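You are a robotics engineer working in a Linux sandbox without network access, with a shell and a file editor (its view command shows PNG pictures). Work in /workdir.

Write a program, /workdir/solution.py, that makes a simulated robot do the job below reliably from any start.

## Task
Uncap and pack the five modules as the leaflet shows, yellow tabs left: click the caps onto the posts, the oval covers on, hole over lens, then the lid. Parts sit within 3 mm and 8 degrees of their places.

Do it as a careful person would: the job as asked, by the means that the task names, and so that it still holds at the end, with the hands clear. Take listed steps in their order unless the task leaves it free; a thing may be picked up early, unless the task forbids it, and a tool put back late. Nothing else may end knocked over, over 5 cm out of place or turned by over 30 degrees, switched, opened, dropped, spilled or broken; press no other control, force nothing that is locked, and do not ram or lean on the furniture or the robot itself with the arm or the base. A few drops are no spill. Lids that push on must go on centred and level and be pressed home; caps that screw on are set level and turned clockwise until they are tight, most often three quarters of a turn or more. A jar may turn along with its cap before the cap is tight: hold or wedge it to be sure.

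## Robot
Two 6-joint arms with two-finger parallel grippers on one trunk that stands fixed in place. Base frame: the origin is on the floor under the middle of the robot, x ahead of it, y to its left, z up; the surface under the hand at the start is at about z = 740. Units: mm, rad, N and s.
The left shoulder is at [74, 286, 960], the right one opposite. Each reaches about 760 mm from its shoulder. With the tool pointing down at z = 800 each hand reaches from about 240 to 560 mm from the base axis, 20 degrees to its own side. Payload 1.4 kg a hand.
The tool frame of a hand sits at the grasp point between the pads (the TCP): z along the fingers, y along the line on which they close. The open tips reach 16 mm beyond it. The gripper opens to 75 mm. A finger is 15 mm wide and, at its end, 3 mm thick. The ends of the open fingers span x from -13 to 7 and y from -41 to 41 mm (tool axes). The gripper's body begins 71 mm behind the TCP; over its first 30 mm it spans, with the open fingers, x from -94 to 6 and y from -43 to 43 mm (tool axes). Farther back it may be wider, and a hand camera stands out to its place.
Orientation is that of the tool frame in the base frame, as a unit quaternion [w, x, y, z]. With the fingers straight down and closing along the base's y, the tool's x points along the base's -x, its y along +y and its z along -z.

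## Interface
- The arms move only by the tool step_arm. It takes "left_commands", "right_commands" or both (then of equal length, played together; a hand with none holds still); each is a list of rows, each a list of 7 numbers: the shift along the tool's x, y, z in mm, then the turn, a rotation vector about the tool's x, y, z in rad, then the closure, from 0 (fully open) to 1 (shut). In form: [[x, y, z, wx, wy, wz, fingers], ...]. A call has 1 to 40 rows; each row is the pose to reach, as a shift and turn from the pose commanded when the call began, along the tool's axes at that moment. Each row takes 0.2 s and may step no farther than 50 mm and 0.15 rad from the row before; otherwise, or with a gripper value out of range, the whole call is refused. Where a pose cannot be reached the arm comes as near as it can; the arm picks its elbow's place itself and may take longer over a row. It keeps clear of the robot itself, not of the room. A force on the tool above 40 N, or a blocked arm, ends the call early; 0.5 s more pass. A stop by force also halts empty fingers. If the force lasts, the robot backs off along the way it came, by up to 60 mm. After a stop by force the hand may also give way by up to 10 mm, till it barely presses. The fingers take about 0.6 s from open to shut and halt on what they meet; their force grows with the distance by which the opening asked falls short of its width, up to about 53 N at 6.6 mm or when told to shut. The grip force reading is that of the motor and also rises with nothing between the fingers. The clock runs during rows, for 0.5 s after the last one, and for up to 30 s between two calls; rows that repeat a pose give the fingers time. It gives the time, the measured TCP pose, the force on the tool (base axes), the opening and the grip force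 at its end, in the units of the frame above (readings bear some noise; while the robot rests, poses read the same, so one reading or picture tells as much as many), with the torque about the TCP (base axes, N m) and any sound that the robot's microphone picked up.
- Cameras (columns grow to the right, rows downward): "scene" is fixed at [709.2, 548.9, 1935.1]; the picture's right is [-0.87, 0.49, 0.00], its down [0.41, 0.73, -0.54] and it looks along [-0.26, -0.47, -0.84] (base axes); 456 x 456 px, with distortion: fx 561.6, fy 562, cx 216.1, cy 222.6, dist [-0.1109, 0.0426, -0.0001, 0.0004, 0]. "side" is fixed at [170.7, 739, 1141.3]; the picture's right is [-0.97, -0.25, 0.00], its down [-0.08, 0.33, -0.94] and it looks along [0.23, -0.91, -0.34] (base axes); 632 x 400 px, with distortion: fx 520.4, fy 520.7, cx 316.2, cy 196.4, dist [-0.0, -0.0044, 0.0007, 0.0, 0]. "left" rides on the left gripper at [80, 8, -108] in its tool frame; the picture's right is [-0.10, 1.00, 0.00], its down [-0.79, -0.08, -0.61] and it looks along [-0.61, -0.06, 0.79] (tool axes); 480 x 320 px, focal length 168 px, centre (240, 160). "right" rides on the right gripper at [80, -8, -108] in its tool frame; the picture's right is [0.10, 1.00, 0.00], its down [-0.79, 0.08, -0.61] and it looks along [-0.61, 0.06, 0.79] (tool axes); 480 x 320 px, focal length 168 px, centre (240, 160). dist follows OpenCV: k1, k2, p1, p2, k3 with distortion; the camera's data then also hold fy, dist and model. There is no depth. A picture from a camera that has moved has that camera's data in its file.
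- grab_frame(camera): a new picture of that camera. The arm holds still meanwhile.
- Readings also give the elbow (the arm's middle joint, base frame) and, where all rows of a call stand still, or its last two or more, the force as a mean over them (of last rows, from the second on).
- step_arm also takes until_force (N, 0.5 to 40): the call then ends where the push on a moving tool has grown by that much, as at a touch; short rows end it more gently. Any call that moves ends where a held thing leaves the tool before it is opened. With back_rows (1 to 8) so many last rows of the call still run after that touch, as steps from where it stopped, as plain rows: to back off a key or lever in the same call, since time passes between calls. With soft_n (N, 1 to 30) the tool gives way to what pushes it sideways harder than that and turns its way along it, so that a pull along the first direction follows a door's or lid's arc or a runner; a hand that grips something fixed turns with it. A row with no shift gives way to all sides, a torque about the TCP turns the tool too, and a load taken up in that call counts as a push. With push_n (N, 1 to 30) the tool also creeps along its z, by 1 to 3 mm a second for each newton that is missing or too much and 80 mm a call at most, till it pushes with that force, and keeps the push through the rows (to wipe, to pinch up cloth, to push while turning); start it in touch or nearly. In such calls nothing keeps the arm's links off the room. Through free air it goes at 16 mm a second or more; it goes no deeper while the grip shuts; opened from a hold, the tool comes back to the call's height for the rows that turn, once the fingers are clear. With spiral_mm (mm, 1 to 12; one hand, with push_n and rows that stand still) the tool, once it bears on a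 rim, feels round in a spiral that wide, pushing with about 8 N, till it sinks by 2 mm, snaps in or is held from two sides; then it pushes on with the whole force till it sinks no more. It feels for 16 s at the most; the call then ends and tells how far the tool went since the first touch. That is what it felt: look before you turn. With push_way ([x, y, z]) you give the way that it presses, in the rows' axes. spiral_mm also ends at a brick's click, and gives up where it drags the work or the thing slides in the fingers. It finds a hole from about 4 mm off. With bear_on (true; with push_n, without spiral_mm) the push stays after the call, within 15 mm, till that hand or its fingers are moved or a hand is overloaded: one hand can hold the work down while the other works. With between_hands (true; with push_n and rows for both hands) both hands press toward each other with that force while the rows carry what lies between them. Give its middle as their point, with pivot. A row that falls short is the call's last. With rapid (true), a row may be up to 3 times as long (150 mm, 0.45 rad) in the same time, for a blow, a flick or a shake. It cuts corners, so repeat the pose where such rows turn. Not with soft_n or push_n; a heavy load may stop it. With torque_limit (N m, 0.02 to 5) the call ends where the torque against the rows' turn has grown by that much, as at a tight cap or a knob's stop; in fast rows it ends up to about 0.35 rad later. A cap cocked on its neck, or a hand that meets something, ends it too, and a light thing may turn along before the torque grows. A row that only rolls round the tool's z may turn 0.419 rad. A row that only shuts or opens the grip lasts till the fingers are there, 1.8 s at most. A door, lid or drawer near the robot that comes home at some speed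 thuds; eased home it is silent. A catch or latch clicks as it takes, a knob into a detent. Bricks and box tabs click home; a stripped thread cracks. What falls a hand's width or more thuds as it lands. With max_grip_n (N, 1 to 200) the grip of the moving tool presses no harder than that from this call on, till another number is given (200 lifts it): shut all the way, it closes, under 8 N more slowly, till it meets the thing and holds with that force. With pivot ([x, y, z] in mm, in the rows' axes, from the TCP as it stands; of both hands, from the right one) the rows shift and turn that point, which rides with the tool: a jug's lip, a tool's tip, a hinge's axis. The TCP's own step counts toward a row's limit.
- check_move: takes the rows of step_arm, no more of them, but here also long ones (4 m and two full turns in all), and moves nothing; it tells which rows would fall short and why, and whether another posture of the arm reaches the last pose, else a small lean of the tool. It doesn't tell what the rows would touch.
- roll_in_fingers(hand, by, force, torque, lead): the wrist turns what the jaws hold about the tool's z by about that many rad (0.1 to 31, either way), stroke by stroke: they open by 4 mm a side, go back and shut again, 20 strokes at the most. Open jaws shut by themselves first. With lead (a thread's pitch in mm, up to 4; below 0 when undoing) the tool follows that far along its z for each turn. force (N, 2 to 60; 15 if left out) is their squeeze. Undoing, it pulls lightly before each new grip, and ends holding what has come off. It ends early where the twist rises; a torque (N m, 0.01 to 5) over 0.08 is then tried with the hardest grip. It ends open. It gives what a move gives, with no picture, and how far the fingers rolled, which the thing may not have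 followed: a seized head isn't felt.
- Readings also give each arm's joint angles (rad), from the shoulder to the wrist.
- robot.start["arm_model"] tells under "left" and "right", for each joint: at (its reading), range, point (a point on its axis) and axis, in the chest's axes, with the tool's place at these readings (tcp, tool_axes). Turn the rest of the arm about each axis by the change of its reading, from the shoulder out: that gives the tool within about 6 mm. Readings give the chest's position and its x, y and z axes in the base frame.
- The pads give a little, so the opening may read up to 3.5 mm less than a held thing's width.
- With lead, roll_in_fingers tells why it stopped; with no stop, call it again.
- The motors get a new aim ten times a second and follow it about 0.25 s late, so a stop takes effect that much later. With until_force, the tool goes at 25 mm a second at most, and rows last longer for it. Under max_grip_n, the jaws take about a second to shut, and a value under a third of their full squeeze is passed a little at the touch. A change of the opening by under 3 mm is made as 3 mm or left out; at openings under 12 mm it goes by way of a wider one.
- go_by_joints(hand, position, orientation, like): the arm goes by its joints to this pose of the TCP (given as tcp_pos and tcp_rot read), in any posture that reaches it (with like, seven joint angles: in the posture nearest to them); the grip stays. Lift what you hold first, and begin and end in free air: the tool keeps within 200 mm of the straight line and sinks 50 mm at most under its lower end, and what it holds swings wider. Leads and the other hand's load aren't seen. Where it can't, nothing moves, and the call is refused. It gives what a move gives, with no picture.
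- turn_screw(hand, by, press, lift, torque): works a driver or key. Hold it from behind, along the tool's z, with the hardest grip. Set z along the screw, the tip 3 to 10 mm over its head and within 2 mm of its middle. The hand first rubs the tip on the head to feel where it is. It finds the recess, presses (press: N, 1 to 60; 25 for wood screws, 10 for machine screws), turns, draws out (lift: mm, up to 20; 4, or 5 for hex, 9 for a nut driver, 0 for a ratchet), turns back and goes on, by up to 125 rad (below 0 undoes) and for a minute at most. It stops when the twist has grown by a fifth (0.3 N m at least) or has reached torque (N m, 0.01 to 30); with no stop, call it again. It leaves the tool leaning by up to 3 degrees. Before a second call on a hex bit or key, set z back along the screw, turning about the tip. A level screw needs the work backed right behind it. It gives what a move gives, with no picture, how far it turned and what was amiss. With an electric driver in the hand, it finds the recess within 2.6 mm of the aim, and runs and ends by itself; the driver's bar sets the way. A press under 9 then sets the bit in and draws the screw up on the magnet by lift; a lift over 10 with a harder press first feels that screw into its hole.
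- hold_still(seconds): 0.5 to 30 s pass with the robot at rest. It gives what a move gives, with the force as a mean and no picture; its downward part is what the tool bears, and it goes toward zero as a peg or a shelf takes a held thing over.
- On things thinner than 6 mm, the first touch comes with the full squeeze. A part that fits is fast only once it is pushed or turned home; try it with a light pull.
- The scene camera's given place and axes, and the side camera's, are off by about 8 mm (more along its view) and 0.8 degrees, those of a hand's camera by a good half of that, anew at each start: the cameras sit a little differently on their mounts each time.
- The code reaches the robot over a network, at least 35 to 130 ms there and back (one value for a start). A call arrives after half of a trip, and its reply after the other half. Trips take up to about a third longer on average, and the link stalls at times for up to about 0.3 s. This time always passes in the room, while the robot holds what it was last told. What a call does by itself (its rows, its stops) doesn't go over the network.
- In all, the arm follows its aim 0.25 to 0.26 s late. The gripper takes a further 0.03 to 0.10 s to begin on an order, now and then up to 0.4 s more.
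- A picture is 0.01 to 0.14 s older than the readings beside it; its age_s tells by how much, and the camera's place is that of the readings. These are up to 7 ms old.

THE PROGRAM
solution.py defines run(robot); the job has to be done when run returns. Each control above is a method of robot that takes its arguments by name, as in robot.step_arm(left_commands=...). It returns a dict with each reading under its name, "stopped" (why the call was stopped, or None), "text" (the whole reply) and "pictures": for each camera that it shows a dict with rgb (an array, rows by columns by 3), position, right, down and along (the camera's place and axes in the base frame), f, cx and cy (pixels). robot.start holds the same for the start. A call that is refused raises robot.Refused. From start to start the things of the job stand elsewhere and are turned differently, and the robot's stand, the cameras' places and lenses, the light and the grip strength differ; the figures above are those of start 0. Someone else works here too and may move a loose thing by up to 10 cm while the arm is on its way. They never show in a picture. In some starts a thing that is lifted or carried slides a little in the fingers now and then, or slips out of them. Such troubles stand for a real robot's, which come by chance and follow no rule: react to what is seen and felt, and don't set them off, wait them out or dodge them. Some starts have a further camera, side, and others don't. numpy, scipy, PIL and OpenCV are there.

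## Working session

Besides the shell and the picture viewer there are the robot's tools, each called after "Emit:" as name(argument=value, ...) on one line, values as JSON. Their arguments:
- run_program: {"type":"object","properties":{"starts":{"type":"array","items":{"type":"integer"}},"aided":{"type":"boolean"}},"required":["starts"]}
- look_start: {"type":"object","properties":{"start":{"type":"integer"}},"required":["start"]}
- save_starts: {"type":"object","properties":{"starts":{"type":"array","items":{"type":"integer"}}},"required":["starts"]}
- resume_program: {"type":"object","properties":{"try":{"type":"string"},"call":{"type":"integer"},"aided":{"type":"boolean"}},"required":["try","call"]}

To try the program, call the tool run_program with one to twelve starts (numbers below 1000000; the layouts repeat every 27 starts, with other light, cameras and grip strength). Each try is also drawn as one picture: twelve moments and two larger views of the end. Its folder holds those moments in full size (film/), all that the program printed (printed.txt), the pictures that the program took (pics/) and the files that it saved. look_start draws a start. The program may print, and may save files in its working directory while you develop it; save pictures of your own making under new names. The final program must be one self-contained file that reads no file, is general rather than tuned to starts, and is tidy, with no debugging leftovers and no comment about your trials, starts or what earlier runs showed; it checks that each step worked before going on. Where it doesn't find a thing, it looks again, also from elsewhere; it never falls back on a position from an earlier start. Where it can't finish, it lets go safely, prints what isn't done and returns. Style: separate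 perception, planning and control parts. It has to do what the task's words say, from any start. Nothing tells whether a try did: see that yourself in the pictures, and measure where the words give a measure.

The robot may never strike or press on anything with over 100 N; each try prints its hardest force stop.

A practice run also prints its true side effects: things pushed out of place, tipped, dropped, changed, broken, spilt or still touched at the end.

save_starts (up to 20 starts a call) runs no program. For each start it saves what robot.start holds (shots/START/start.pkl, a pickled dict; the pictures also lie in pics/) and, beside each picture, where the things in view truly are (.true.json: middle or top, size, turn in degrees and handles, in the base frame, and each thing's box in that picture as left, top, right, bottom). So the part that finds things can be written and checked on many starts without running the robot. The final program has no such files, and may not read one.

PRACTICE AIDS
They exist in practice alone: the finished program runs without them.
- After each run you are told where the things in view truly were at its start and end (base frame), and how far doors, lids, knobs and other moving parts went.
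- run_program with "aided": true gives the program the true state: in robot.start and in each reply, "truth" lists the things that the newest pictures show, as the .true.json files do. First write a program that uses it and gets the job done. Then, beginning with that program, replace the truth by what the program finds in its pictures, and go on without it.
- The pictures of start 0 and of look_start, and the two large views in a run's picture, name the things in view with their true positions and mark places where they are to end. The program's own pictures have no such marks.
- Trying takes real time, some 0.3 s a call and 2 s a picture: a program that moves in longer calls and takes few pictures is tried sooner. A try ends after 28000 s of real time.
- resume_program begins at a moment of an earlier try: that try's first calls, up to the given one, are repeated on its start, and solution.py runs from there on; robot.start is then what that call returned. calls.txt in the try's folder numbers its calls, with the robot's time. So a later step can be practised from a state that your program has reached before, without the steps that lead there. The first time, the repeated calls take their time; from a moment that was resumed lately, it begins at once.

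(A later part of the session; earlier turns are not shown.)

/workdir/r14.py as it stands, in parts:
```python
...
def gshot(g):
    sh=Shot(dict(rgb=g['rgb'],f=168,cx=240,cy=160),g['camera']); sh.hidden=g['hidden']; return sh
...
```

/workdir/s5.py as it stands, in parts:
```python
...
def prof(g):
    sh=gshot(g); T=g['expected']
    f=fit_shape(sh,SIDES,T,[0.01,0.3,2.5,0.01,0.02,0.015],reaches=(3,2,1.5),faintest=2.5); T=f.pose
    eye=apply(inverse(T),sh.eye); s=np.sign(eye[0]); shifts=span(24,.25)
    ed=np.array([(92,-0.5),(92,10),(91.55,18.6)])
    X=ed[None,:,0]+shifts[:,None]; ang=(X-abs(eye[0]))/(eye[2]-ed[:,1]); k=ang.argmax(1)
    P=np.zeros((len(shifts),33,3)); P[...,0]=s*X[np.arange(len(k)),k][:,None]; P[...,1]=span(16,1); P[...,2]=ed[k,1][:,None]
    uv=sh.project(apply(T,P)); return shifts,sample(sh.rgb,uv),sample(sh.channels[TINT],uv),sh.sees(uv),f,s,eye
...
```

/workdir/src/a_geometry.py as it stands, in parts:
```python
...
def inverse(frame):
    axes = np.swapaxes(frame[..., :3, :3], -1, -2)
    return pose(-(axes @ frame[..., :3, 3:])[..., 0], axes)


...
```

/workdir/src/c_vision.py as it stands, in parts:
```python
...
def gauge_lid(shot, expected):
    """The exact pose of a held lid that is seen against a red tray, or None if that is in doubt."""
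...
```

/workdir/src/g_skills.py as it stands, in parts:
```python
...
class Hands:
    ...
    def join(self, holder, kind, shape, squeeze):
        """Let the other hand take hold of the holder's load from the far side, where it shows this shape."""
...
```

```bash
cd /workdir && cat src/g_skills.py
```

```text
# ======================================================================================
# Control: looking, taking, handing over and pressing home
# ======================================================================================

class Seating:
    """How a kind of thing goes into its seat."""

    def __init__(self, entry, inside, leeway, squareness, push):
        self.entry = entry                  # how far it goes in
        self.inside = inside                # how much of that it has to have gone before it may be pushed
        self.leeway = np.array(leeway)      # how well it has to be aimed, along its x and y
        self.squareness = squareness        # the weights of errors in tilt and in turn, in mm per rad
        self.push = push                    # the force that takes it home


SEATINGS = {BLISTER: Seating(5.0, 1.6, (0.45, 0.45), (50, 110), 4.0), CAP: Seating(9.3, -2.0, (0.7, 0.7), (20, 0), 27.0),
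            MODULE: Seating(11.0, 1.2, (0.7, 0.7), (25, 25), 4.0), COVER: Seating(8.2, 1.2, (0.3, 0.6), (35, 35), 27.0),
            LID: Seating(6.5, 1.6, (0.35, 0.35), (20, 160), 19.0)}
FEELING = 1.6 * np.array([(0, 0), (0, 0), (1, -1), (-1, -1), (0, 1), (1, 1), (-1, 1), (0, -2), (2, 0), (-2, 0)])


class Hands:
    """What the two arms can do with the things of the scene."""

    CALIBRATION_VIEWS = [(0, 15, 290, 18), (35, 25, 240, 15), (-35, 25, 240, 15), (0, 35, 210, 12), (0, 5, 230, 30),
                         (50, 5, 220, 22), (-50, 10, 220, 22), (0, 20, 200, 16)]    # turn, lean, distance, off centre

    def __init__(self, robot):
        self.link, self.calibration = Link(robot), Calibration()
        self.left, self.right = self.arms = [Arm(self.link, side, self.calibration) for side in ("left", "right")]
        self.scene = Scene()
        self.planner = Planner(self.scene, self.arms)
        self.met = {}       # the postures in which the hands last met

    # ---- getting about

    def travel(self, arm, goal, rest=3):
        reply = arm.follow(self.planner.route(arm, goal), rest)
        self.carry_along()
        if reply["stopped"] or np.linalg.norm((arm.tool - goal)[:3, 3]) > 15:
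            raise Trouble(f"the {arm.side} hand did not get through: {reply['stopped']}")

    def move(self, arm, goal, speed=60.0, rest=3):
        reply = arm.move(goal, speed, rest)
        self.carry_along()
        if reply["stopped"]:
            raise Trouble(f"the {arm.side} hand was stopped: {reply['stopped']}")
        return reply

    def view(self, arm, target, distance, turn=0.0, lean=0.0, off=16 * DEG):
        """Take the hand to where its camera sees the target; false if that cannot be done."""
        tool = self.planner.view(arm, target, distance, turn, lean, off)
        with contextlib.suppress(Trouble):
            if tool is not None:
                self.travel(arm, tool)
                return True
        return False

    def stand_by(self, arm):
        station = arm.station(-0.5, 300, 900)
        if np.linalg.norm((arm.tool - station)[:3, 3]) > 30:
            self.travel(arm, station, 0)

    def rise(self, arm):
        """Draw a hand that is down among the things slowly up, so that it drags none of them along."""
        depth = SAFE_Z - 10 - self.planner.lowest(arm, arm.tool)
        if depth > 3:
            self.move(arm, raised(arm.tool, min(depth, 20)), 20, 0)

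    def carry_along(self):
        for arm in self.arms:
            if arm.load:
                arm.load.pose = arm.tool @ arm.load_pose

    # ---- looking

    def look(self, arm, at_other=False):
        """A shot from the hand's camera; the plate, if it is in view, corrects the arm's pose."""
        self.carry_along()
        shot, other = arm.look(), self.planner.other(arm).hulls()
        shape, hulls = self.scene.landmark()
        clear = shot.masked(hulls + other)
        if np.linalg.norm(shot.eye - apply(self.scene.plate, [-40, 0, 0])) < 300 and clear.share_seen(shape, self.scene.plate) > 0.4:
            fit = fit_shape(clear, shape, self.scene.plate, [4, 4, 4, 0.02, 0.02, 0.02], reaches=(6, 4, 2.5, 1.5))
            before = arm.tool  # DEV
            if fit.share > 0.6 and fit.matched > 50:
                arm.learn_from_plate(shot, fit)
                self.carry_along()
            dbg('    plate', fit.matched, '%.2f' % fit.share, (arm.tool - before)[:3, 3])  # DEV
        return shot if at_other else shot.masked(other)

    def calibrate(self, arm):
        """Learn the arm's errors from views of the plate; gives the shots that showed it."""
        shots = []
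        for turn, lean, distance, off in self.CALIBRATION_VIEWS:
            if self.view(arm, apply(self.scene.plate, [-35, 0, 8]), distance, turn * DEG, lean * DEG, off * DEG):
                shot = arm.look().masked(self.planner.other(arm).hulls())
                fit = search_plate(shot, BARE_PLATE, self.scene.plate)
                if fit.share > 0.6 and arm.learn_from_plate(shot, fit) < Calibration.OUTLIER:
                    self.scene.plate = self.calibration.plate()
                    shots.append(shot)
                dbg('  cal', arm.side, fit.matched, '%.2f' % fit.share, len(shots))  # DEV
        return shots

    def sight(self, arm, thing, reach):
        """Look at a loose thing and bring its pose up to date; false if it does not show."""
        shot = self.look(arm).masked(self.scene.clutter(thing), 1)
        if not thing.refine(shot, reach):
            return False
        thing.find_front(shot)
        show(self, 'sight', thing)  # DEV
        return True

    def recognise(self, arm, thing):
        """The same for a first close look: the thing may lie otherwise, or be something else, than it seemed."""
        shot = self.look(arm).masked(self.scene.clutter(thing), 1)
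        thing.doubt()
        if len(thing.kinds) > 1 or thing.kind in (COVER, OVERTURNED_COVER):
            found = self.scene.identify([shot], thing.pose, thing.kinds, 12)
            if found is None:
                return False
            agree = np.sign(found.pose[:3, 0] @ thing.pose[:3, 0])
            front = found.front + agree * thing.front * (found.kind is thing.kind)
            thing.kind, thing.pose, thing.front = found.kind, found.pose, front
        if not thing.refine(shot, 12, span(24 * DEG, 8 * DEG) if thing.kind.period else [0]):
            return False
        thing.find_front(shot)
        show(self, 'recognise', thing)  # DEV
        return True

    def look_over(self, arm, thing, grip):
        """Recognise the thing from beside its grasp; from other sides too, since a glare may hide its outline."""
        for tool in self.planner.side_views(arm, thing.level @ grip):
            self.travel(arm, tool)
            if self.recognise(arm, thing):
                return
        raise Lost(thing, "is not where it was")

    def inspect(self, arm, thing):
        """Look at a thing in its seat from aslant; true if it shows there as it should."""
        self.stand_by(self.planner.other(arm))
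        target, expected = thing.place + 10 * UP, thing.pose
        for turn, lean in ((0, 28), (25, 18), (-25, 18)):
            if self.view(arm, target, 230 if thing.kind.long else 150, self.planner.square_on(arm, target) + turn * DEG, lean * DEG):
                thing.pose, shot = expected, self.look(arm)
                seen = thing.shows_seated(shot.masked(self.scene.clutter(thing), 0) if thing.kind is BLISTER else shot)
                show(self, 'inspect %s %.1f' % (seen, thing.footing), thing)  # DEV
                if seen:
                    return True
        return False

    def check_seat(self, arm, thing):
        if self.inspect(arm, thing):
            return
        if thing.kind is BLISTER:
            thing.seat, thing.propped = None, True
            raise Trouble("the blister does not lie flat in its nest")
        raise Lost(thing, "is not in its seat")

    def feel_load(self, arm):
        thing = arm.load
        if thing and arm.width < 2 * min(thing.kind.waist[:2]) - 5:
            arm.load = None
            raise Lost(thing, "slipped out of the fingers")

    def check_load(self, arm, fresh=False):
        """See that the load is still in the fingers, and how it sits there; gives the shot."""
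        self.feel_load(arm)
        thing, kind, turns, shot = arm.load, arm.load.kind, [0.0], self.look(arm)
        if kind is MODULE and not fresh:    # its outline is lost in the shade of a pocket
            return shot
        if fresh and kind.oval and DEG < abs(kind.askew(inverse(arm.load_pose))) < 60 * DEG:
            turns = np.linspace(0, kind.askew(inverse(arm.load_pose)), 9)
        spread = [0.8, 0.2, 0.8, 0.01, 0.03, 0.03] if fresh else [0.15, 0.15, 0.15, 0.005, 0.02, 0.015]
        spin, sinking = np.kron(np.eye(2), arm.load_pose[:3, :3]), np.r_[thing.pose[2, :3], 0, 0, 0]
        before = thing.pose  # DEV
        for reach, wider, enough in ((float(len(turns) > 1), 1, 0.4 if kind is COVER and not fresh else 0.6), (7.0, 4, 0.6)):
            thing.doubt((spin.T @ np.diag(np.square(spread)) @ spin + 0.7 * np.outer(sinking, sinking)) * wider ** 2)
            if thing.refine(shot, reach, turns, enough=0.5 if kind is LID else enough):
                if kind is MODULE:
                    thing.find_front(shot, 7 * DEG)
                arm.load_pose = inverse(arm.tool) @ thing.pose
                dbg('    in hand', wider, inverse(arm.tool)[:3, :3] @ (thing.pose - before)[:3, 3], pose_step(inverse(before) @ thing.pose)[3:] / DEG, 'askew %.1f' % (kind.askew(inverse(arm.load_pose)) / DEG))  # DEV
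                show(self, 'held', thing)  # DEV
                return shot
        raise Trouble(f"the {kind.name} has shifted in the fingers")

    # ---- taking and letting go

    def close_on(self, arm, thing, squeeze):
        width, opening = thing.kind.width(inverse(thing.pose) @ arm.tool), arm.width
        arm.set_width(0, max_grip_n=squeeze)
        dbg('    closed', arm.width, 'expected %.1f' % width)  # DEV
        if not 2 * min(thing.kind.waist[:2]) - 5 < arm.width < width + 3:
            arm.set_width(opening)
            raise Trouble(f"the fingers did not close on the {thing.kind.name}")
        arm.load, arm.load_pose = thing, inverse(arm.tool) @ thing.pose
        if thing.kind.long or thing.kind is MODULE and arm.width < 2 * MODULE.waist[0] + 1:
            arm.load_pose = inverse(thing.kind.squared(inverse(arm.load_pose)))
        arm.load_pose[1, 3] = 0.0

    def let_go(self, arm, gap=4.0):
        self.carry_along()
        arm.set_width(arm.width + 1 + 2 * gap)
        arm.load = None

    def approach(self, thing, plan_for):
        """Bring a hand close over the thing, as the plan has it, which is made anew if the thing lies otherwise."""
        for attempt in range(4):
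            plan, kind, before = plan_for(thing), thing.kind, thing.pose
            if plan.arm is None:
                raise Lost(thing, "seems to be out of reach")
            arm, grip = plan.arm, plan.grasp.grips
            dbg('  plan', kind.name, arm.side, 'cost %.1f' % plan.cost, 'final', plan.final, 'lean %.0f' % (180 - tilt_of(grip) / DEG), 'askew %.0f' % (kind.askew(grip) / DEG), 'open %.1f' % plan.grasp.openings, None if plan.goal is None else plan.goal[:3, 3])  # DEV
            self.stand_by(self.planner.other(arm))
            arm.closure = 1 - plan.grasp.openings / Arm.OPEN
            self.look_over(arm, thing, grip)
            if thing.kind is not kind:
                raise Trouble(f"what seemed a {kind.name} is a {thing.kind.name}")
            if self.unmoved(thing, before):
                clear, seen = max(kind.height - apply(grip, TIP_CORNER)[2], 0), False
                for height in (clear + 18, clear + 5):
                    self.move(arm, raised(thing.level @ grip, height))
                    seen |= self.sight(arm, thing, 3)
                if (seen or attempt > 0) and self.unmoved(thing, before, 1.6):
                    return plan
        raise Trouble(f"the {thing.kind.name} does not show clearly")

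    @staticmethod
    def unmoved(thing, before, leeway=1.0):
        """Whether a plan for the thing's former pose still holds. The ends of the clear lid show only roughly."""
        change = pose_step(inverse(before) @ thing.pose)
        return np.linalg.norm(change[:2] / [4 if thing.kind is LID else 1, 1]) < 5 * leeway and abs(change[5]) < 10 * DEG * leeway

    def grip(self, thing, plan_for):
        """Shut a hand on a thing where it lies; gives that arm."""
        plan = self.approach(thing, plan_for)
        arm, goal, gap = plan.arm, thing.level @ plan.grasp.grips, plan.grasp.gaps
        arm.settle(raised(goal, (arm.tool - goal)[2, 3]), 0.3 * gap + 0.6, 4, (1, 1, 0.2, 10, 10, 10))
        dbg('    hovering', (arm.tool - goal)[:3, 3])  # DEV
        self.move(arm, goal, 30)
        dbg('    arrived', (arm.tool - goal)[:3, 3])  # DEV
        arm.settle(goal, 2.0 if thing.kind is LID else min(0.3 * gap + 0.2, 1.0))
        dbg('    settled', (arm.tool - goal)[:3, 3])  # DEV
        self.close_on(arm, thing, thing.kind.squeeze)
        return arm

    def lift(self, arm):
        self.move(arm, raised(arm.tool, 22), 50)
        self.check_load(arm, fresh=True)
        overhang = ROBOT_FRONT + 15 - arm.load.hull[:, 0].min()
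        if overhang > 0:
            self.move(arm, shifted(arm.tool, [overhang, 0, 0]), 40, 0)
        return arm

    def take(self, thing, plan_for):
        """Pick a thing up; gives the arm that has it."""
        return self.lift(self.grip(thing, plan_for))

    # ---- setting down

    def push(self, arm, force, point, shares=(0.3, 0.55, 0.8, 1.0)):
        """Push harder and harder; true if something clicked."""
        base, lead, last, clicks = arm.aim_q, arm.force_lead(force, point), 0.0, self.link.clicks
        for share in shares:
            aims = base + np.outer([(last + share) / 2, share, share, share], lead)
            reply = arm.send(arm.spaced(np.clip(aims, arm.q - arm.BLOCKED, arm.q + arm.BLOCKED)))
            last = share
            dbg('    push %.0f' % (share * np.linalg.norm(force)), arm.force, arm.tool[:3, 3], arm.width)  # DEV
            if self.link.clicks > clicks or reply["stopped"]:
                break
        return self.link.clicks > clicks

    def relax(self, arm):
        arm.send(arm.spaced([arm.q] * 2))
        self.carry_along()

    def holding(self, arm, goal, height=0.0):
        """The tool's pose with the load this high over its goal."""
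        return raised(goal @ inverse(arm.load_pose), height)

    def lower_onto(self, arm, goal):
        """Stand the load on a spot; false if something turns out to lie there."""
        thing = arm.load
        if not thing.kind.long:
            self.travel(arm, self.planner.side_views(arm, self.holding(arm, goal), behind=True)[0])
            if self.scene.note_strangers(self.look(arm).masked([thing.hull], 4), goal[:3, 3]):
                return False
        self.travel(arm, self.holding(arm, goal, 28))
        self.feel_load(arm)
        self.look(arm)
        self.move(arm, self.holding(arm, goal, -3), 25)
        self.relax(arm)
        dbg('    stands', (thing.pose - goal)[:3, 3])  # DEV
        if thing.place[2] < goal[2, 3] + 7:
            return True
        self.scene.strangers.append(Block(goal, thing.kind.size[0] + 12, thing.kind.size[1] + 12, 20))
        self.move(arm, raised(arm.tool, 20), 30, 0)
        return False

    def set_down(self, arm, goal):
        """Leave the load on this spot, or on another if that is taken."""
        thing = arm.load
        self.stand_by(self.planner.other(arm))
        goals = (self.planner.parking(arm) if attempt else goal for attempt in range(4))
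        goal = next((goal for goal in goals if self.lower_onto(arm, goal)), None)
        if goal is None:
            raise Trouble(f"there is no free spot for the {thing.kind.name}")
        self.let_go(arm)
        thing.pose, thing.propped = flat_pose(*thing.place[:2], goal[2, 3], yaw_of(thing.pose)), False
        self.move(arm, raised(arm.tool, 40))
        self.recognise(arm, thing)

    def lay_down(self, arm):
        """Get rid of the load, whichever way up it is held, close over a free spot."""
        self.stand_by(self.planner.other(arm))
        tool, spots = arm.station(0.0, 330, 900), self.planner.free_spots(arm.load)[0][:, :3, 3]
        spot = spots[np.linalg.norm(spots - tool[:3, 3], axis=1).argmin()]
        tool = pose(spot, tool[:3, :3])
        tool = raised(tool, spot[2] - self.planner.lowest(arm, tool) - 6)
        self.travel(arm, tool)
        self.let_go(arm)
        self.move(arm, raised(arm.tool, 40))

    def find_foot(self, arm, spot):
        """Stand the load on a known floor for a moment: one camera cannot tell how deep in the fingers it sits."""
        thing = arm.load
        self.travel(arm, self.holding(arm, spot, 12))
        self.check_load(arm)
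        self.move(arm, self.holding(arm, spot, -6), 15)
        ray = thing.place - self.look(arm).eye
        error = ray * (spot[2, 3] - thing.place[2]) / ray[2]
        dbg('    foot', error, 'tips %.1f' % (hand_points(arm.tool, arm.width)[:, 2].min() - spot[2, 3]), arm.force)  # DEV
        if np.linalg.norm(error) < 6:
            arm.load_pose = inverse(arm.tool) @ shifted(thing.pose, error)
        self.move(arm, raised(arm.tool, 26), 40, 0)

    def take_aim(self, arm, goal, aside, below):
        """Hold the load square, where a dip will take it into the mouth of its seat; gives that mouth.

        A module below it is loose in its pocket, so its place is taken from every new picture.
        """
        kind, seating, mouth = arm.load.kind, SEATINGS[arm.load.kind], goal
        tilt, gap = hook(kind, inverse(arm.load_pose)), 6.0 if kind is COVER else 4.5
        for attempt in range(7):
            shot = self.check_load(arm)
            if below:
                tracked = track_tab(shot, below.pose)
                below.pose = below.pose if tracked is None else tracked
                goal = raised(below.pose, COVER_ON_MODULE)
            mouth, point = raised(goal, seating.entry) @ pose([*(aside * seating.leeway), 0]), arm.load_pose[:3, 3]
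            start = self.holding(arm, shifted(mouth, -gap * arm.downward(point)) @ tilt)
            if np.linalg.norm((start - arm.tool)[:3, 3]) > 4.5:
                self.move(arm, raised(start, 1), 30)
                continue
            square = arm.settle(start, 1.0, 4, (0.12, 0.12, 0.12, *np.repeat(seating.squareness, (2, 1))))
            if arm.aim_dip(point, mouth, gap, seating.leeway) and (square or attempt > 3):
                break
        return mouth

    def work_in(self, arm, goal, below=None):
        """Dip the load gently into its seat, or a little beside that if it does not go in, and push it down."""
        thing, seating, clicks = arm.load, SEATINGS[arm.load.kind], self.link.clicks
        for attempt, aside in enumerate(FEELING):
            if attempt == 0 or below and attempt % 3 == 0:
                if below:
                    self.check_seat(arm, below)
                over = raised(below.pose, COVER_ON_MODULE) if below else goal
                self.travel(arm, self.holding(arm, over @ hook(thing.kind, inverse(arm.load_pose)), seating.entry + 18))
            n = _logged.n  # DEV
            mouth = self.take_aim(arm, goal, aside, below)
            checkpoint(self, arm=arm.side, goal=goal) if not aside.any() else 0  # DEV
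            arm.dip(arm.load_pose[:3, 3], mouth[2, 3] - (5.5 if thing.kind is COVER else 4.0))
            if self.link.clicks > clicks:
                return
            self.check_load(arm)
            dbg('    DIP', thing.kind.name, aside, 'calls', _logged.n - n, (pose_step(inverse(mouth) @ thing.pose) / [1, 1, 1, DEG, DEG, DEG]).round(1), '%.1f' % (thing.footing - mouth[2, 3]), pair(thing.place) if below else '')  # DEV
            if thing.footing < mouth[2, 3] - seating.inside and self.push_in(arm, goal):
                return
            self.move(arm, raised(arm.tool, max(mouth[2, 3] - thing.place[2], 0) + 6), 20)
        raise Trouble(f"the {thing.kind.name} finds no way into its seat")

    def push_in(self, arm, goal):
        """Take the load the rest of the way; true if it clicks or is seen to be down."""
        thing, force, clicks = arm.load, SEATINGS[arm.load.kind].push, self.link.clicks
        self.move(arm, self.holding(arm, goal, -1), 12)
        if self.link.clicks == clicks:
            self.push(arm, -force * UP, thing.place, (0.3, 0.5, 0.7, 0.85, 1.0) if force > 5 else (1.0,))
        self.relax(arm)
        try:
            self.check_load(arm)
        except Trouble:
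            if self.link.clicks == clicks:
                raise
        dbg('    DOWN', thing.kind.name, (pose_step(inverse(goal) @ thing.pose) / [1, 1, 1, DEG, DEG, DEG]).round(1), '%.1f' % (thing.footing - goal[2, 3]), self.link.clicks - clicks)  # DEV
        return self.link.clicks > clicks or thing.footing < goal[2, 3] + 0.55 * SEATINGS[thing.kind].entry

    def centre(self, arm, goal):
        """Slide a covered module to the middle of its pocket."""
        with contextlib.suppress(Trouble):
            for _ in range(3):
                if np.linalg.norm((arm.load.place - goal[:3, 3])[:2]) < 1.3 and abs(yaw_of(inverse(goal) @ arm.load.pose)) < 3 * DEG:
                    return
                arm.settle(self.holding(arm, goal, 1.0), 0.9, 5)
                self.check_load(arm)
                dbg('    centred', (pose_step(inverse(goal) @ arm.load.pose) / [1, 1, 1, DEG, DEG, DEG]).round(1))  # DEV

    def measure_lid(self, arm):
        """See exactly how the clear lid sits in the fingers: it shows best before a red tray."""
        for tool in self.planner.over_tray(arm):
            self.travel(arm, tool)
            self.feel_load(arm)
            frame = gauge_lid(self.look(arm), arm.load.pose)
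            if frame is not None:
                dbg('    gauged', pose_step(inverse(arm.load.pose) @ frame) / [1, 1, 1, DEG, DEG, DEG])  # DEV
                arm.load_pose = inverse(arm.tool) @ frame
                return

    def hover(self, arm, goal, height):
        """Hold the lid exactly over its seat, where there is but a millimetre of play."""
        self.travel(arm, self.holding(arm, goal, height + 20))
        self.look(arm)
        self.move(arm, self.holding(arm, goal, height + 1), 20)
        for _ in range(5):
            self.look(arm)
            if arm.settle(self.holding(arm, goal, height), 0.45, 8, (1, 1, 0.3, 20, 20, 70)):
                break
        self.feel_load(arm)
        self.carry_along()
        dbg('    hovers', pose_step(inverse(goal) @ arm.load.pose) / [1, 1, 1, DEG, DEG, DEG])  # DEV
        checkpoint(self, arm=arm.side, goal=goal)  # DEV

    def press_home(self, thing, wipe=0):
        """Press on the top of a thing with the shut finger tips; true if it clicked.

        With wipe (1 or -1) the tips first draw it lightly to and fro along its length, for it to drop into place.
        """
        plan, top = self.planner.press(thing), thing.level
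        if plan.arm is None:
            raise Trouble(f"no hand can press the {thing.kind.name} home")
        arm, clicks, point = plan.arm, self.link.clicks, apply(top, thing.kind.height * UP)
        self.stand_by(self.planner.other(arm))
        arm.closure = 1.0
        self.travel(arm, raised(top @ plan.grasp.grips, 14))
        self.look(arm)
        self.move(arm, top @ plan.grasp.grips, 20)
        light = 6.0 * abs(wipe)
        for change in [-light * UP] + [wipe * sideways * top[:3, 0] for sideways in (6.0, -14.0, 8.0)] if wipe else ():
            self.push(arm, change, point, (0.5, 1.0))
        if self.link.clicks == clicks:
            self.push(arm, (light - SEATINGS[thing.kind].push) * UP, point)
        self.relax(arm)
        self.move(arm, raised(arm.tool, 25), 60, 0)
        return self.link.clicks > clicks

    # ---- from hand to hand

    def join(self, holder, kind, shape, squeeze):
        """Let the other hand take hold of the holder's load from the far side, where it shows this shape."""
        thing, taker = holder.load, self.planner.other(holder)
        place, grasp = self.planner.meeting(holder, Grasps.facing(kind, inverse(holder.load_pose)))
        side = -np.sign(grasp.grips[2, 2])
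        dbg('  meeting', place[:3, 3], place[:3, 2])  # DEV
        self.travel(holder, place @ inverse(holder.load_pose))
        self.check_load(holder)
        seen = Thing(kind, thing.pose)
        seen.doubt([4, 4, 3, 0.01, 0.01, 0.2])

        def waiting(behind):
            return seen.pose @ pose(behind * side * UP) @ grasp.grips

        def see(reach, turns=(0.0,)):
            before = seen.pose
            if not seen.refine(self.look(taker, True), reach, turns, shape):
                raise Trouble(f"the {taker.side} hand does not see the {thing.kind.name} in the other")
            grasp.grips = flat_pose(0, 0, 0, -yaw_of(inverse(before) @ seen.pose)) @ grasp.grips
            dbg('    taker sees', pose_step(inverse(thing.pose) @ seen.pose) / [1, 1, 1, DEG, DEG, DEG], np.sqrt(np.diag(seen.covariance))[:3])  # DEV

        taker.closure = 1 - grasp.openings / Arm.OPEN
        self.travel(taker, waiting(45))
        with self.backing_off(taker):
            see(12, np.arange(0, np.pi, 10 * DEG) if shape is CONTACTS else [0.0])
            face = 0.0 if side < 0 else kind.height
            overlap = (side * (face - apply(grasp.grips, [TIP_CORNER, TIP_CORNER * [-1, 1, 1]])[:, 2])).max()
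            self.move(taker, waiting(overlap + 10))
            see(3)

            in_holder = inverse(holder.tool) @ seen.pose
            taker.set_width(12)
            self.move(taker, waiting(overlap - 7), 20)
            gap = side * (inverse(holder.tool @ in_holder) @ taker.tool - grasp.grips)[2, 3] - overlap
            dbg('    touch: gap %.1f' % gap, 'holder moved', (holder.tool @ in_holder - seen.pose)[:3, 3], taker.force, holder.force)  # DEV
            in_holder = in_holder @ pose(side * gap * UP)
            seen.pose = holder.tool @ in_holder
            self.move(taker, waiting(overlap + 8), 40, 0)
            taker.set_width(grasp.openings)

            seen.pose = holder.tool @ in_holder
            seen.doubt([2, 2, 0.3, 0.005, 0.005, 0.03])
            see(3)
            self.move(taker, waiting(0), 25)
            taker.settle(waiting(0), 1.0)
            self.feel_load(holder)
            self.close_on(taker, seen, squeeze)
        return seen

    @contextlib.contextmanager
    def backing_off(self, arm):
        """If anything goes wrong near the other hand, this one draws back the way it came."""
        try:
            yield
        except Trouble:
            self.draw_back(arm, -arm.tool[:3, 2])
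            raise

    def draw_back(self, arm, way, distance=45.0):
        self.move(arm, shifted(arm.tool, distance * way), 50, 0)

    def pull_apart(self, holder, taker):
        """Draw the holder's part off the taker's, along the axis of the latter."""
        axis, before = taker.load.pose[:3, 2], holder.tool - taker.tool
        popped = self.push(holder, 28 * axis, holder.load.place, (0.2, 0.4, 0.6, 0.8, 1.0))
        if not popped and ((holder.tool - taker.tool - before)[:3, 3] @ axis < 12 or taker.width < 18):
            self.relax(holder)
            self.let_go(taker, 8)
            self.draw_back(taker, -axis)
            raise Trouble("the cap does not come off")
        self.draw_back(holder, axis)

    def hand_back(self, giver):
        """Pass a module that is held from below to the other hand, in the postures in which they met."""
        module, taker = giver.load, self.planner.other(giver)
        give, take = (arm.tool_at(*self.met[arm.side]) for arm in (giver, taker))
        place = give @ giver.load_pose
        axis = place[:3, 2]
        take = place @ self.planner.square_grip(taker, MODULE, place, inverse(place) @ take)
        taker.closure = 1 - 48 / Arm.OPEN
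        self.stand_by(taker)
        self.travel(giver, shifted(give, -20 * axis), 0)
        self.move(giver, give)
        giver.settle(give)
        self.feel_load(giver)
        self.travel(taker, shifted(take, 60 * axis))
        with self.backing_off(taker):
            self.move(taker, shifted(take, 20 * axis), 50)
            taker.settle(shifted(take, 20 * axis), 1.5, 4)
            before = module.pose
            module.find_front(self.look(taker, True))
            giver.load_pose = giver.load_pose @ inverse(before) @ module.pose
            self.close_on_head(taker, module, take, axis)
        self.let_go(giver, 8)
        self.draw_back(giver, -axis)
        self.stand_by(giver)
        return taker

    def close_on_head(self, arm, module, grip, axis):
        """Take a module by its head; where the fingers meet its wider base, they try again farther out."""
        for out in (1.0, 3.0, 5.0, 7.0, -2.0):
            self.move(arm, shifted(grip, out * axis), 25)
            arm.settle(shifted(grip, out * axis), 1.0, 5)
            self.carry_along()
            module.pose = shifted(module.pose, (out - 1) * axis)
            with contextlib.suppress(Trouble):
                return self.close_on(arm, module, MODULE.squeeze)
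        raise Trouble("the fingers do not close on the module's head")
```

```bash
cd /workdir && cat src/h_job.py; cat src/z_dev.py; cat e21.py; cat r14.py; grep -n "LID" src/b_shapes.py
```

```text
# ======================================================================================
# The job
# ======================================================================================

class Job(Hands):
    """The steps of the leaflet, one after the other, each tried again if it goes wrong."""

    STEPS = {BLISTER: "the blister in its nest", CAP: "caps on the posts", MODULE: "modules in the pockets",
             COVER: "covers on the modules", LID: "the lid on the blister"}
    SOURCES = {CAP: (CAP, CAPPED), COVER: (COVER, OVERTURNED_COVER)}
    SWEEP = {"left": [(300, 180), (300, 400), (470, 400), (470, 180)],
             "right": [(250, -50), (230, -250), (230, -420), (400, -450), (400, -250), (580, -400), (580, -150)]}
    OUTSKIRTS = {"left": [(620, 350), (430, 30)], "right": [(680, -200), (680, -450), (520, -560)]}
    PATIENCE = 10       # the mishaps that are put up with in one step of the leaflet

    def __init__(self, robot):
        super().__init__(robot)
        self.uncapped, self.sweeps = 0, 0
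        self.survey_due, self.leads = True, []      # whether something has to be looked for, and where things were lost

    # ---- getting to know the bench

    def prepare(self):
        """Find the plate, and learn the errors of cameras and arms."""
        pictures, shots = dict(self.link.reading["pictures"]), []
        for attempt in range(4):
            for arm in self.arms:
                mount, share = find_mount(pictures[arm.side], arm.read_pose)
                arm.mount = mount if share > 0.6 or arm.mount is None else arm.mount
                dbg('  mount %.2f' % share)  # DEV
            self.scene.plate = guess_plate([Shot(picture) for picture in pictures.values()])
            if self.scene.plate is not None:
                self.calibration.start_over(self.scene.plate)
                shots = []
                for arm in (self.right, self.left):
                    self.stand_by(self.planner.other(arm))
                    shots.append(self.calibrate(arm))
                if min(map(len, shots)) >= 3:
                    self.calibration.fix_plate()
                    self.scene.find_leaflet(sum(shots, [])[::3])
                    return
            for arm in self.arms:
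                self.travel(arm, arm.station(0.25 * attempt - 0.2, 270, 930))
            pictures = {camera: self.link.picture(camera) for camera in pictures}
        self.scene.plate = None
        raise Trouble("the plate with the posts is not to be found")

    def missing(self):
        """How many things of each kind have not been found."""
        count = self.scene.count
        wanted = {BLISTER: 1 - count(BLISTER), LID: 1 - count(LID), CAPPED: 5 - self.uncapped - count(CAPPED),
                  CAP: self.uncapped - count(CAP), MODULE: self.uncapped - count(MODULE), COVER: 5 - count(COVER, OVERTURNED_COVER)}
        return {kind: number for kind, number in wanted.items() if number > 0}

    def sweep(self):
        """Shots of the whole bench, each time from other places."""
        aside, shots = 50 * bool(self.sweeps) * np.array([np.cos(2.4 * self.sweeps), np.sin(2.4 * self.sweeps)]), []
        for arm in self.arms:
            self.stand_by(self.planner.other(arm))
            arm.closure = 0.0
            for target in self.SWEEP[arm.side] + (self.OUTSKIRTS[arm.side] if self.sweeps else []):
                if self.view(arm, np.array([*(target + aside), TABLE_Z]), 270 - 30 * (self.sweeps % 2)):
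                    shots.append(self.look(arm))
        self.sweeps += 1
        return shots

    def look_around(self, place):
        """Shots of one place from several sides."""
        arm, shots = min(self.arms, key=lambda arm: np.linalg.norm((place - arm.chain.base)[:2])), []
        self.stand_by(self.planner.other(arm))
        arm.closure = 0.0
        target = np.array([max(place[0], 240), place[1], TABLE_Z])
        for turn, lean in ((0, 20), (45, 10), (-45, 10), (0, -5)):
            if any(self.view(arm, target, distance, turn * DEG, lean * DEG, off * DEG) for distance, off in ((220, 25), (270, 10))):
                shots.append(self.look(arm))
        return shots

    def seek(self, place):
        self.survey_due, self.leads = True, self.leads + [place]

    def survey(self):
        """Look for what is missing: first where it was lost, then over the whole bench."""
        scene, self.survey_due, self.scene.strangers = self.scene, False, []
        for lead in self.leads[-2:] + [None] * 2:
            shots = self.sweep() if lead is None else self.look_around(lead)
            if not shots:
                continue
            if lead is None and len(scene.trays) < len(TRAY_SIZES):
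                scene.find_trays(shots)
            scene.confirm(shots)
            for kind in (BLISTER, LID):
                if kind in self.missing():
                    scene.find_long(shots, kind, lead)
            if MODULE in self.missing():
                scene.find_in_pockets(shots)
            scene.find_small(shots, {kind: number for kind, number in self.missing().items() if not kind.long})
            for thing in scene.things: show(self, 'survey', thing) if thing.seat is None else 0  # DEV
            if not self.missing():
                self.leads = []
                return

    # ---- seats

    def free_seats(self, kind):
        seats = [seat for seat in range(1 if kind.long else 5) if not self.scene.seated(kind, seat)]
        return [seat for seat in seats if kind is not COVER or self.scene.seated(MODULE, seat)]

    def unfastened(self, kind):
        return [thing for thing in self.scene.things if thing.kind is kind and thing.seat is not None and not thing.home]

    def best_seat(self, thing):
        """The free seat that is easiest to fill with this thing."""
        takings, seats = self.planner.takings(thing), self.free_seats(thing.kind)
        costs = [min(self.planner.direct(thing, self.scene.seat_pose(thing.kind, seat), takings).cost, 9) for seat in seats]
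        return seats[int(np.argmin(costs))]

    def bring(self, thing):
        """Take the thing and carry it to a seat, or to a free spot from where that is easier."""
        seat = self.best_seat(thing)
        self.deliver(self.take(thing, lambda thing: self.planner.carry(thing, self.scene.seat_pose(thing.kind, seat))), seat)

    def deliver(self, arm, seat):
        thing = arm.load
        plan = self.planner.carry(thing, self.scene.seat_pose(thing.kind, seat))
        dbg('  deliver', thing.kind.name, seat, 'cost %.1f' % plan.cost, plan.final)  # DEV
        if plan.final and thing.kind is LID:
            self.close_pack(arm, plan.goal)
        elif plan.final:
            self.seat(arm, seat, plan.goal)
        else:
            self.set_down(arm, self.planner.parking(arm) if plan.goal is None else plan.goal)

    def seat(self, arm, seat, goal):
        """Put the load into its seat, press it home and see that it is there."""
        thing, kind, clicks = arm.load, arm.load.kind, self.link.clicks
        spot = self.planner.touch_spot(arm, goal) if kind is COVER else None
        if spot is not None:
            self.find_foot(arm, spot)
        self.work_in(arm, goal, self.scene.seated(MODULE, seat) if kind is COVER else None)
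        if kind is COVER and self.link.clicks > clicks:
            self.centre(arm, goal)
        self.let_go(arm)
        thing.pose, thing.seat, thing.home = self.scene.seat_pose(kind, seat), seat, self.link.clicks > clicks
        self.move(arm, raised(arm.tool, 25), 60, 0)
        thing.home = self.link.clicks > clicks
        checkpoint(self, arm=arm.side)  # DEV
        if kind in (BLISTER, MODULE):
            self.check_seat(arm, thing)
            thing.home = True

    def close_pack(self, arm, goal):
        """Let the lid slip over the blister by its own weight."""
        lid, seating = arm.load, SEATINGS[LID]
        self.measure_lid(arm)
        self.hover(arm, goal, seating.entry + 2.0)
        self.let_go(arm)
        lid.pose, lid.seat = goal, 0
        self.move(arm, raised(arm.tool, 30), 60, 0)
        self.inspect(arm, lid); lid.pose = goal  # DEV

    def fasten(self, thing):
        """Press a thing that lies in its seat until it clicks; if it will not, it has to be put in anew."""
        thing.presses += 1
        thing.home = self.press_home(thing, (-1, 0, 1)[thing.presses % 3] * (thing.kind is LID))
        if not thing.home and thing.presses % 3 == 0:
            if thing.kind is not COVER:
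                thing.seat, thing.propped = None, thing.kind.long
                raise Trouble(f"the {thing.kind.name} does not click home")
            self.check_seat(self.planner.press(thing).arm, thing)
            thing.home = True

    # ---- the steps

    def uncap(self, capped):
        """Pull the cap off between the hands, click it onto a post, and put the bare module by."""
        clicks = self.link.clicks
        holder = self.grip(capped, self.planner.lift)
        taker = self.planner.other(holder)
        if self.link.clicks > clicks:       # the squeeze alone has popped the cap off
            self.seek(capped.place)
            cap = self.note_uncapped(holder)
            self.deliver(self.lift(holder), self.best_seat(cap))
            return
        module = self.join(self.lift(holder), MODULE, CONTACTS, 40)
        self.met = {arm.side: (arm.q, arm.slack) for arm in self.arms}
        self.pull_apart(holder, taker)
        self.scene.things.append(module)
        cap = self.note_uncapped(holder)
        self.stand_by(taker)
        self.check_load(holder, fresh=True)
        self.deliver(holder, self.best_seat(cap))
        self.put_by(self.hand_back(taker))

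    def note_uncapped(self, holder):
        """From now on this hand holds a cap alone; gives that cap."""
        self.scene.forget(holder.load)
        holder.load, holder.load_pose = Thing(CAP, holder.load.pose), holder.load_pose @ pose(CAP_ON_MODULE * UP)
        self.scene.things.append(holder.load)
        self.uncapped += 1
        return holder.load

    def put_by(self, arm):
        """Set a bare module down where it is handy for the pocket that will be its own."""
        seat = self.free_seats(MODULE)[len(self.scene.loose(MODULE)) - 1]
        plan = self.planner.relay(arm.load, self.scene.seat_pose(MODULE, seat), self.planner.takings(arm.load))
        self.set_down(arm, self.planner.parking(arm) if plan.goal is None else plan.goal)

    def turn_over(self, overturned):
        """Pass a cover that lies upside down to the other hand, which sets it down the right way up."""
        giver = self.take(overturned, self.planner.lift)
        overturned.kind, giver.load_pose = COVER, giver.load_pose @ COVER_FLIP
        try:
            cover = self.join(giver, COVER, COVER_RING, 30)
        finally:
            overturned.kind, giver.load_pose = OVERTURNED_COVER, giver.load_pose @ COVER_FLIP
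        self.scene.forget(overturned)
        self.scene.things.append(cover)
        self.let_go(giver, 8)
        self.draw_back(giver, -cover.pose[:3, 2])
        self.stand_by(giver)
        taker = self.planner.other(giver)
        self.set_down(taker, self.planner.parking(taker))

    def advance(self, kind):
        """Do one piece of work toward filling the seats of this kind."""
        things = self.scene.loose(*self.SOURCES.get(kind, (kind,)))
        if self.survey_due:
            return self.survey()
        if self.unfastened(kind):
            return self.fasten(self.unfastened(kind)[0])
        if not things:
            self.survey_due = True
            raise Trouble(f"no {kind.name} is in sight")
        thing = min(things, key=lambda thing: (thing.failures, thing.kind is not kind, self.planner.lift(thing).cost))
        inside = [other for other in self.scene.loose(*SMALL_KINDS) if kind is BLISTER and other.lies_in(thing)]
        try:
            if inside:
                arm = self.take(inside[0], self.planner.lift)
                self.set_down(arm, self.planner.parking(arm))
            else:
                {CAPPED: self.uncap, OVERTURNED_COVER: self.turn_over}.get(thing.kind, self.bring)(thing)
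        except MISHAPS:
            thing.failures += 1
            raise

    def recover(self, trouble):
        """Get both hands free again, with what they hold set down."""
        for _ in range(5):
            dbg('TROUBLE', trouble); checkpoint(self)  # DEV
            if isinstance(trouble, Lost):
                self.scene.forget(trouble.thing)
                self.seek(trouble.thing.place)
            try:
                for arm in self.arms:
                    self.rise(arm)
                    self.feel_load(arm)
                for arm in sorted(self.arms, key=lambda arm: arm.from_below):
                    if arm.from_below:
                        self.put_by(self.hand_back(arm))
                    elif arm.load:
                        self.set_down(arm, self.planner.parking(arm))
                return
            except MISHAPS as another:
                dbg('' if isinstance(another, Trouble) else 'CRASH ' + __import__('traceback').format_exc())  # DEV
                trouble = another
        raise trouble

    def undone(self):
        counts = {kind: sum(thing.kind is kind and thing.home for thing in self.scene.things) for kind in self.STEPS}
        return [text if kind.long else f"{5 - counts[kind]} {text}" for kind, text in self.STEPS.items()
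                if counts[kind] < (1 if kind.long else 5)]

    def next_step(self, mishaps):
        """The first step of the leaflet that is still open and can be worked on, or None."""
        steps = [BLISTER] if self.free_seats(BLISTER) else [kind for kind in self.STEPS if self.free_seats(kind) or self.unfastened(kind)]
        return next((kind for kind in steps if mishaps[kind] <= self.PATIENCE and (kind is not LID or len(steps) == 1)), None)

    def work(self):
        mishaps = collections.Counter()
        for _ in range(160):
            kind = self.next_step(mishaps)
            if kind is None:
                return
            try:
                self.advance(kind)
                checkpoint(self)  # DEV
            except MISHAPS as trouble:
                dbg('' if isinstance(trouble, Trouble) else 'CRASH ' + __import__('traceback').format_exc())  # DEV
                mishaps[kind] += 1
                self.recover(trouble)

    def finish(self):
        """Leave nothing in the fingers, take the hands clear, and tell what is not done."""
        for arm in self.arms:
            with contextlib.suppress(*MISHAPS):
                if arm.load:
                    self.lay_down(arm)
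        for arm in self.arms:
            with contextlib.suppress(*MISHAPS):
                self.stand_by(arm)
        print("Not done: " + ", ".join(self.undone()) if self.undone() else "All five modules are packed.")


def run(robot):
    job = Job(robot)
    try:
        job.prepare()
        job.work()
    except MISHAPS as trouble:
        print(f"Giving up: {trouble}.")
    finally:
        job.finish()


import pickle, time
np.set_printoptions(precision=2, suppress=True, linewidth=170)
import collections as _c
LOG = _c.deque(maxlen=1); _log = open('log.pks', 'wb'); _fits = open('fits.pks', 'wb')
def _packed(e):
    r = e['reply']
    if not r.get('pictures'): return e
    return {**e, 'reply': {**r, 'pictures': {k: {**p, 'rgb': cv2.imencode('.png', p['rgb'], [cv2.IMWRITE_PNG_COMPRESSION, 1])[1].tobytes()} for k, p in r['pictures'].items()}}}
_out = open('dev.txt', 'w')
def dbg(*a): print(*a, file=_out, flush=True)
_call = Link.call
def _logged(self, name, **k):
    r = _call(self, name, **k); _logged.n += 1
    LOG.append(dict(n=_logged.n, name=name, args=k, reply=r, arms={a.side: dict(tool=a.tool, mount=a.mount, q=a.q.copy(), aim=a.aim_q.copy(), width=a.width) for a in self.arms}, plate=self.arms[0].calibration.plate() if self.arms else None))
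    pickle.dump(_packed(LOG[-1]), _log)
    extra = [l for l in r['text'].split('\n') if not l.startswith(('left_', 'right_', 'chest', 'time_s', 'taken', 'left joints', 'right joints', 'truth'))]
    if extra or r['stopped']: dbg('   #', _logged.n, name, r['stopped'], extra)
    return r
_logged.n = 0
Link.call = _logged
_TRUE = {'blister': 'blister strip', 'cap': 'round transport', 'capped module': 'sample', 'module': 'sample', 'cover': 'oval', 'overturned cover': 'oval', 'lid': 'blister lid'}
def show(hands, label, thing, arm=None):
    T = [t for t in LOG[-1]['reply'].get('truth', []) if t['name'].startswith(_TRUE.get(thing.kind.name, '?'))]
    if arm: hands.carry_along()
    text = ''
    if T:
        mid = apply(thing.pose, [0, 0, {'blister': 6, 'lid': 9.75, 'cap': 5.4, 'cover': 5.15, 'overturned cover': 5.15}.get(thing.kind.name, 10)])
        t = min(T, key=lambda t: np.linalg.norm(mid - t['centre']))
        text = 'err %s yaw %.1f' % ((mid - t['centre']).round(1), wrap(yaw_of(thing.pose) - t.get('yaw', 0) * DEG, thing.kind.period or 1e-9) / DEG)
    dbg('   ', _logged.n, label, thing.kind.name, thing.place.round(1), 'yaw %.0f' % (yaw_of(thing.pose) / DEG), text, 'front %.2f' % thing.front if thing.kind in (MODULE, COVER) else '')
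def _kind(name): return next(v for v in globals().values() if isinstance(v, Kind) and v.name == name)
Kind.__reduce__ = lambda self: (_kind, (self.name,))
def checkpoint(job, **v):
    link = job.link; robot, link.robot = link.robot, None
    pickle.dump((job, v), open('ck%d.pkl' % _logged.n, 'wb')); link.robot = robot; dbg('checkpoint', _logged.n, 'cpu %.0f' % time.process_time())
def restore(robot, run, n):
    import glob
    job, v = pickle.load(open(glob.glob(f'/workdir/runs/{run}*/ck{n}.pkl')[0], 'rb'))
    job.link.robot = robot; _logged.n = n
    return job
import sys as _sys, types as _types
_m = _types.ModuleType('sol'); _sys.modules['sol'] = _m
for _k, _v in list(globals().items()):
    if isinstance(_v, type) and _v.__module__ == __name__: _v.__module__ = 'sol'; setattr(_m, _k, _v)
_kind.__module__ = 'sol'; _m._kind = _kind
_fit = fit_shape
def fit_shape(shot, shape, start, spread, expected=None, *a, **k):
    f = _fit(shot, shape, start, spread, expected, *a, **k)
    if _sys._getframe(1).f_code.co_name not in ('identify', 'find_mount'):
        pickle.dump(dict(n=_logged.n, camera=shot.camera, hidden=np.packbits(shot.hidden), shape=shape, start=start, spread=spread, expected=expected, pose=f.pose, share=f.share, matched=f.matched, by=_sys._getframe(1).f_code.co_name), _fits)
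    return f
def save_log():
    _log.flush(); _fits.flush()
def load_ck(robot, run, n):
    job, v = pickle.load(open(f'/workdir/runs/{run}/ck{n}.pkl', 'rb'))
    job.link.robot = robot; _logged.n = n
    return job, v
def pair(near):
    T = LOG[-1]['reply'].get('truth', [])
    c, m = (min((t for t in T if t['name'].startswith(name)), key=lambda t: np.linalg.norm(t['centre'] - near), default=None) for name in ('oval', 'sample'))
    return '?' if not c or not m else 'true %s yaw %d %d tilt %s %s mod %s' % (np.subtract(c['centre'], m['centre']).astype(int), c['yaw'], m['yaw'], c['tilt'], m['tilt'], np.array(m['centre'], int))
import traceback, os
def only(job, kind, n=1):
    for _ in range(12):
        if not (job.free_seats(kind) or job.unfastened(kind)) or n == 0: return
        try: job.advance(kind); checkpoint(job)
        except Trouble as t: n -= 1; job.recover(t)
def guarded(f):
    try: f()
    except Exception: dbg(traceback.format_exc()); print('EXC', traceback.format_exc()[-200:])
    finally: save_log()
def run(robot):
    job = Job(robot); start = int(os.getcwd().split('start')[-1].split('_')[0])
    def body():
        job.prepare(); checkpoint(job)
        if 270 <= start < 540: only(job, BLISTER, 3); only(job, LID, 1)
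        else: job.work()
        job.finish(); print('calls', _logged.n, 'cpu %.0f' % time.process_time())
    guarded(body)
from lib import *
import pickle
G=pickle.load(open('gauge.pkl','rb'))
def gshot(g):
    sh=Shot(dict(rgb=g['rgb'],f=168,cx=240,cy=160),g['camera']); sh.hidden=g['hidden']; return sh
if __name__=='__main__':
  ims=[];lab=[]
  for g in G:
    sh=gshot(g); s=np.sign(apply(inverse(g['expected']),sh.eye)[0])
    ims.append(crop(sh,sh.project(apply(g['expected'],[s*90,0,10])),(55,17),4,[],1)); lab.append(g['run'][4:])
  mont(ims,3,'v/a.png',lab)
280:POCKET_FLOOR, COVER_ON_MODULE, LID_ON_BLISTER = 1.0, 12.0, 5.5
312:LID = Kind("lid", Mark(rounded_box(91.5, 24.0, 0, 4.0), 19.2, GREY, BRIGHT), (92.0, 24.4, 0.0), 19.2, np.pi, 4.0, 20,
314:LID_ENDS = Mark(short_sides(91.5, 20), 19.2, GREY, BRIGHT)
315:LID_LEDGE = Shape(Mark(short_sides(85.7, 16), 5.5, TINT, BRIGHT), Mark(short_sides(90.15, 16), 5.5, TINT, DARK))
316:LID_OVER_TRAY = Shape(Solid(stack(rounded_box(92.0, 24.4, 2.0, 1.5), [(1.75, 19.2), (0.45, 18.6), (0, 10), (0, -0.5)]), 160, TINT),
317:                      LID_LEDGE, Mark((grid(span(80, 8), [-18.5, 18.5]), grid(np.zeros(21), [-1, 1])), 5.5, TINT, BRIGHT))
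```

```bash
cd /workdir && cat > s6.py <<'EOF'
from s5 import *
import io,contextlib
rows=[]
for g in G:
    shifts,rgb,t,seen,f,s,eye=prof(g)
    with contextlib.redirect_stdout(io.StringIO()): T=gauge_lid(gshot(g),g['expected'])
    m=np.median(t,1)
    if T is None: print(g['run'],'none'); continue
    x=s*(inverse(f.pose)@T)[0,3]
    p=np.interp(x+np.arange(-14,7,1.0),shifts,m)
    print('%-18s e%4.0f z%4.0f x%5.1f'%(g['run'],abs(eye[0]),eye[2],x),' '.join('%3.0f'%(100*v) for v in p))
EOF
python s6.py
```

```text
042_start274       e 101 z 130 x  0.4  25  25  25  26  25  25  25  21  12   9   9  14  32  45  58  62  63  63  63  63  63
042_start275       e 113 z 121 x -2.4  23  23  23  23  23  21  19   7   3   4  10  28  43  47  52  54  54  56  61  66  61
042_start279       e  99 z 120 x  1.0  30  30  31  30  31  31  31  20  16  17  16  30  48  53  57  60  59  59  58  58  58
042_start3         e 113 z 116 x  0.0  33  34  33  34  33  33  30  21  15  15  18  31  48  49  62  70  69  66  64  63  63
042_start6         e 157 z  87 x -1.2  43  40  30  20  15  14  15  18  28  35  40  46  48  55  67  68  69  69  69  69  72
043_start7         e  53 z 146 x 10.5  22  21  22  22  23  13  15  13  12  16  19  23  26  28  31  27  31  35  39  40  20
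044_start10        e 109 z 114 x -0.4  31  31  31  31  30  29  26  17   9   8  11  29  50  49  56  65  65  64  65  67  71
044_start13        e 124 z 113 x -0.8  26  26  26  25  24  20  15  15  16  16  23  36  42  39  54  69  70  67  63  57  51
044_start2         e 112 z 120 x -1.0  27  26  26  26  26  26  23  15  10  11  17  37  49  49  57  63  58  52  48  47  51
044_start20        e 112 z 120 x -1.0  27  26  26  26  26  26  23  15  10  11  17  37  49  49  57  63  58  52  48  47  51
044_start9         e 112 z 114 x -0.1  24  23  23  23  22  22  21  14   5   5   7  20  47  50  55  65  62  60  58  59  62
045_start0         e 105 z 106 x  0.1  32  32  32  32  32  32  31  23  15  15  14  21  49  47  60  68  68  67  67  67  68
045_start1         e 115 z 111 x -1.6  18  19  18  18  18  18  15   7   2   5   7  21  40  39  43  61  60  58  61  64  66
045_start11        e 114 z 117 x -0.9  27  27  27  27  27  27  25  16  11  13  16  33  38  32  51  72  71  67  65  60  57
045_start12        e 111 z 120 x -1.4  37  37  37  37  37  37  36  29  22  21  23  38  56  58  58  68  71  70  70  70  70
045_start14        e  28 z 157 x  0.2  39  39  38  33  22  19  14  12  16  17  17  19  24  39  55  66  69  70  70  69  69
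045_start16        e 114 z 114 x  0.4  28  28  28  28  28  28  26  16   5  15  21  36  43  39  48  67  63  57  50  42  35
045_start2         e 114 z 115 x -1.0  26  26  26  26  26  27  25  18  10  10  16  38  51  54  49  62  64  63  62  63  62
046_start277_158   e  61 z 141 x 12.1  23  23  24  25  21  11   9   7   3   8   9   9  22  36  50  56  60  61  70  82  78
046_start280_98    e 114 z 119 x -1.6  29  29  29  28  28  29  27  19  10  11  18  39  55  57  54  64  66  65  65  65  65
046_start281_123   e 107 z 117 x -0.5  21  20  20  20  19  18  18  13   0   2   2  15  39  36  39  38  38  36  36  35  34
046_start284_121   e 112 z 116 x -0.5  25  25  25  25  25  26  25  17  11  10  16  38  53  45  47  60  61  61  61  61  60
046_start294_223   e 104 z 123 x  0.6  29  29  28  29  29  29  28  21  15  15  16  26  49  54  58  63  64  63  63  64  63
048_start277_101   e  61 z 142 x 10.9  21  22  23  23  22  12   8   7   3   7   9  10  20  34  46  51  52  53  55  57  60
048_start281_98    e  99 z 124 x  1.3  10   9   9   8   8   8   8   7   5   0  -0   0   3   7  16  21  21  20  20  18  18
048_start283_103 none
048_start283_105 none
048_start283_109 none
048_start284_127   e 112 z 116 x  0.4  25  25  25  25  26  26  25  18   9  10  15  35  53  46  47  60  61  60  60  60  60
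048_start292_119   e 114 z 123 x -1.5  23  23  22  20  20  19  16   8   5   6  11  35  41   8   4  10  18  48  53  54  58
048_start294_187   e 104 z 123 x  0.3  28  28  28  28  29  29  29  23  16  15  16  23  47  53  56  62  63  64  63  63  63
```

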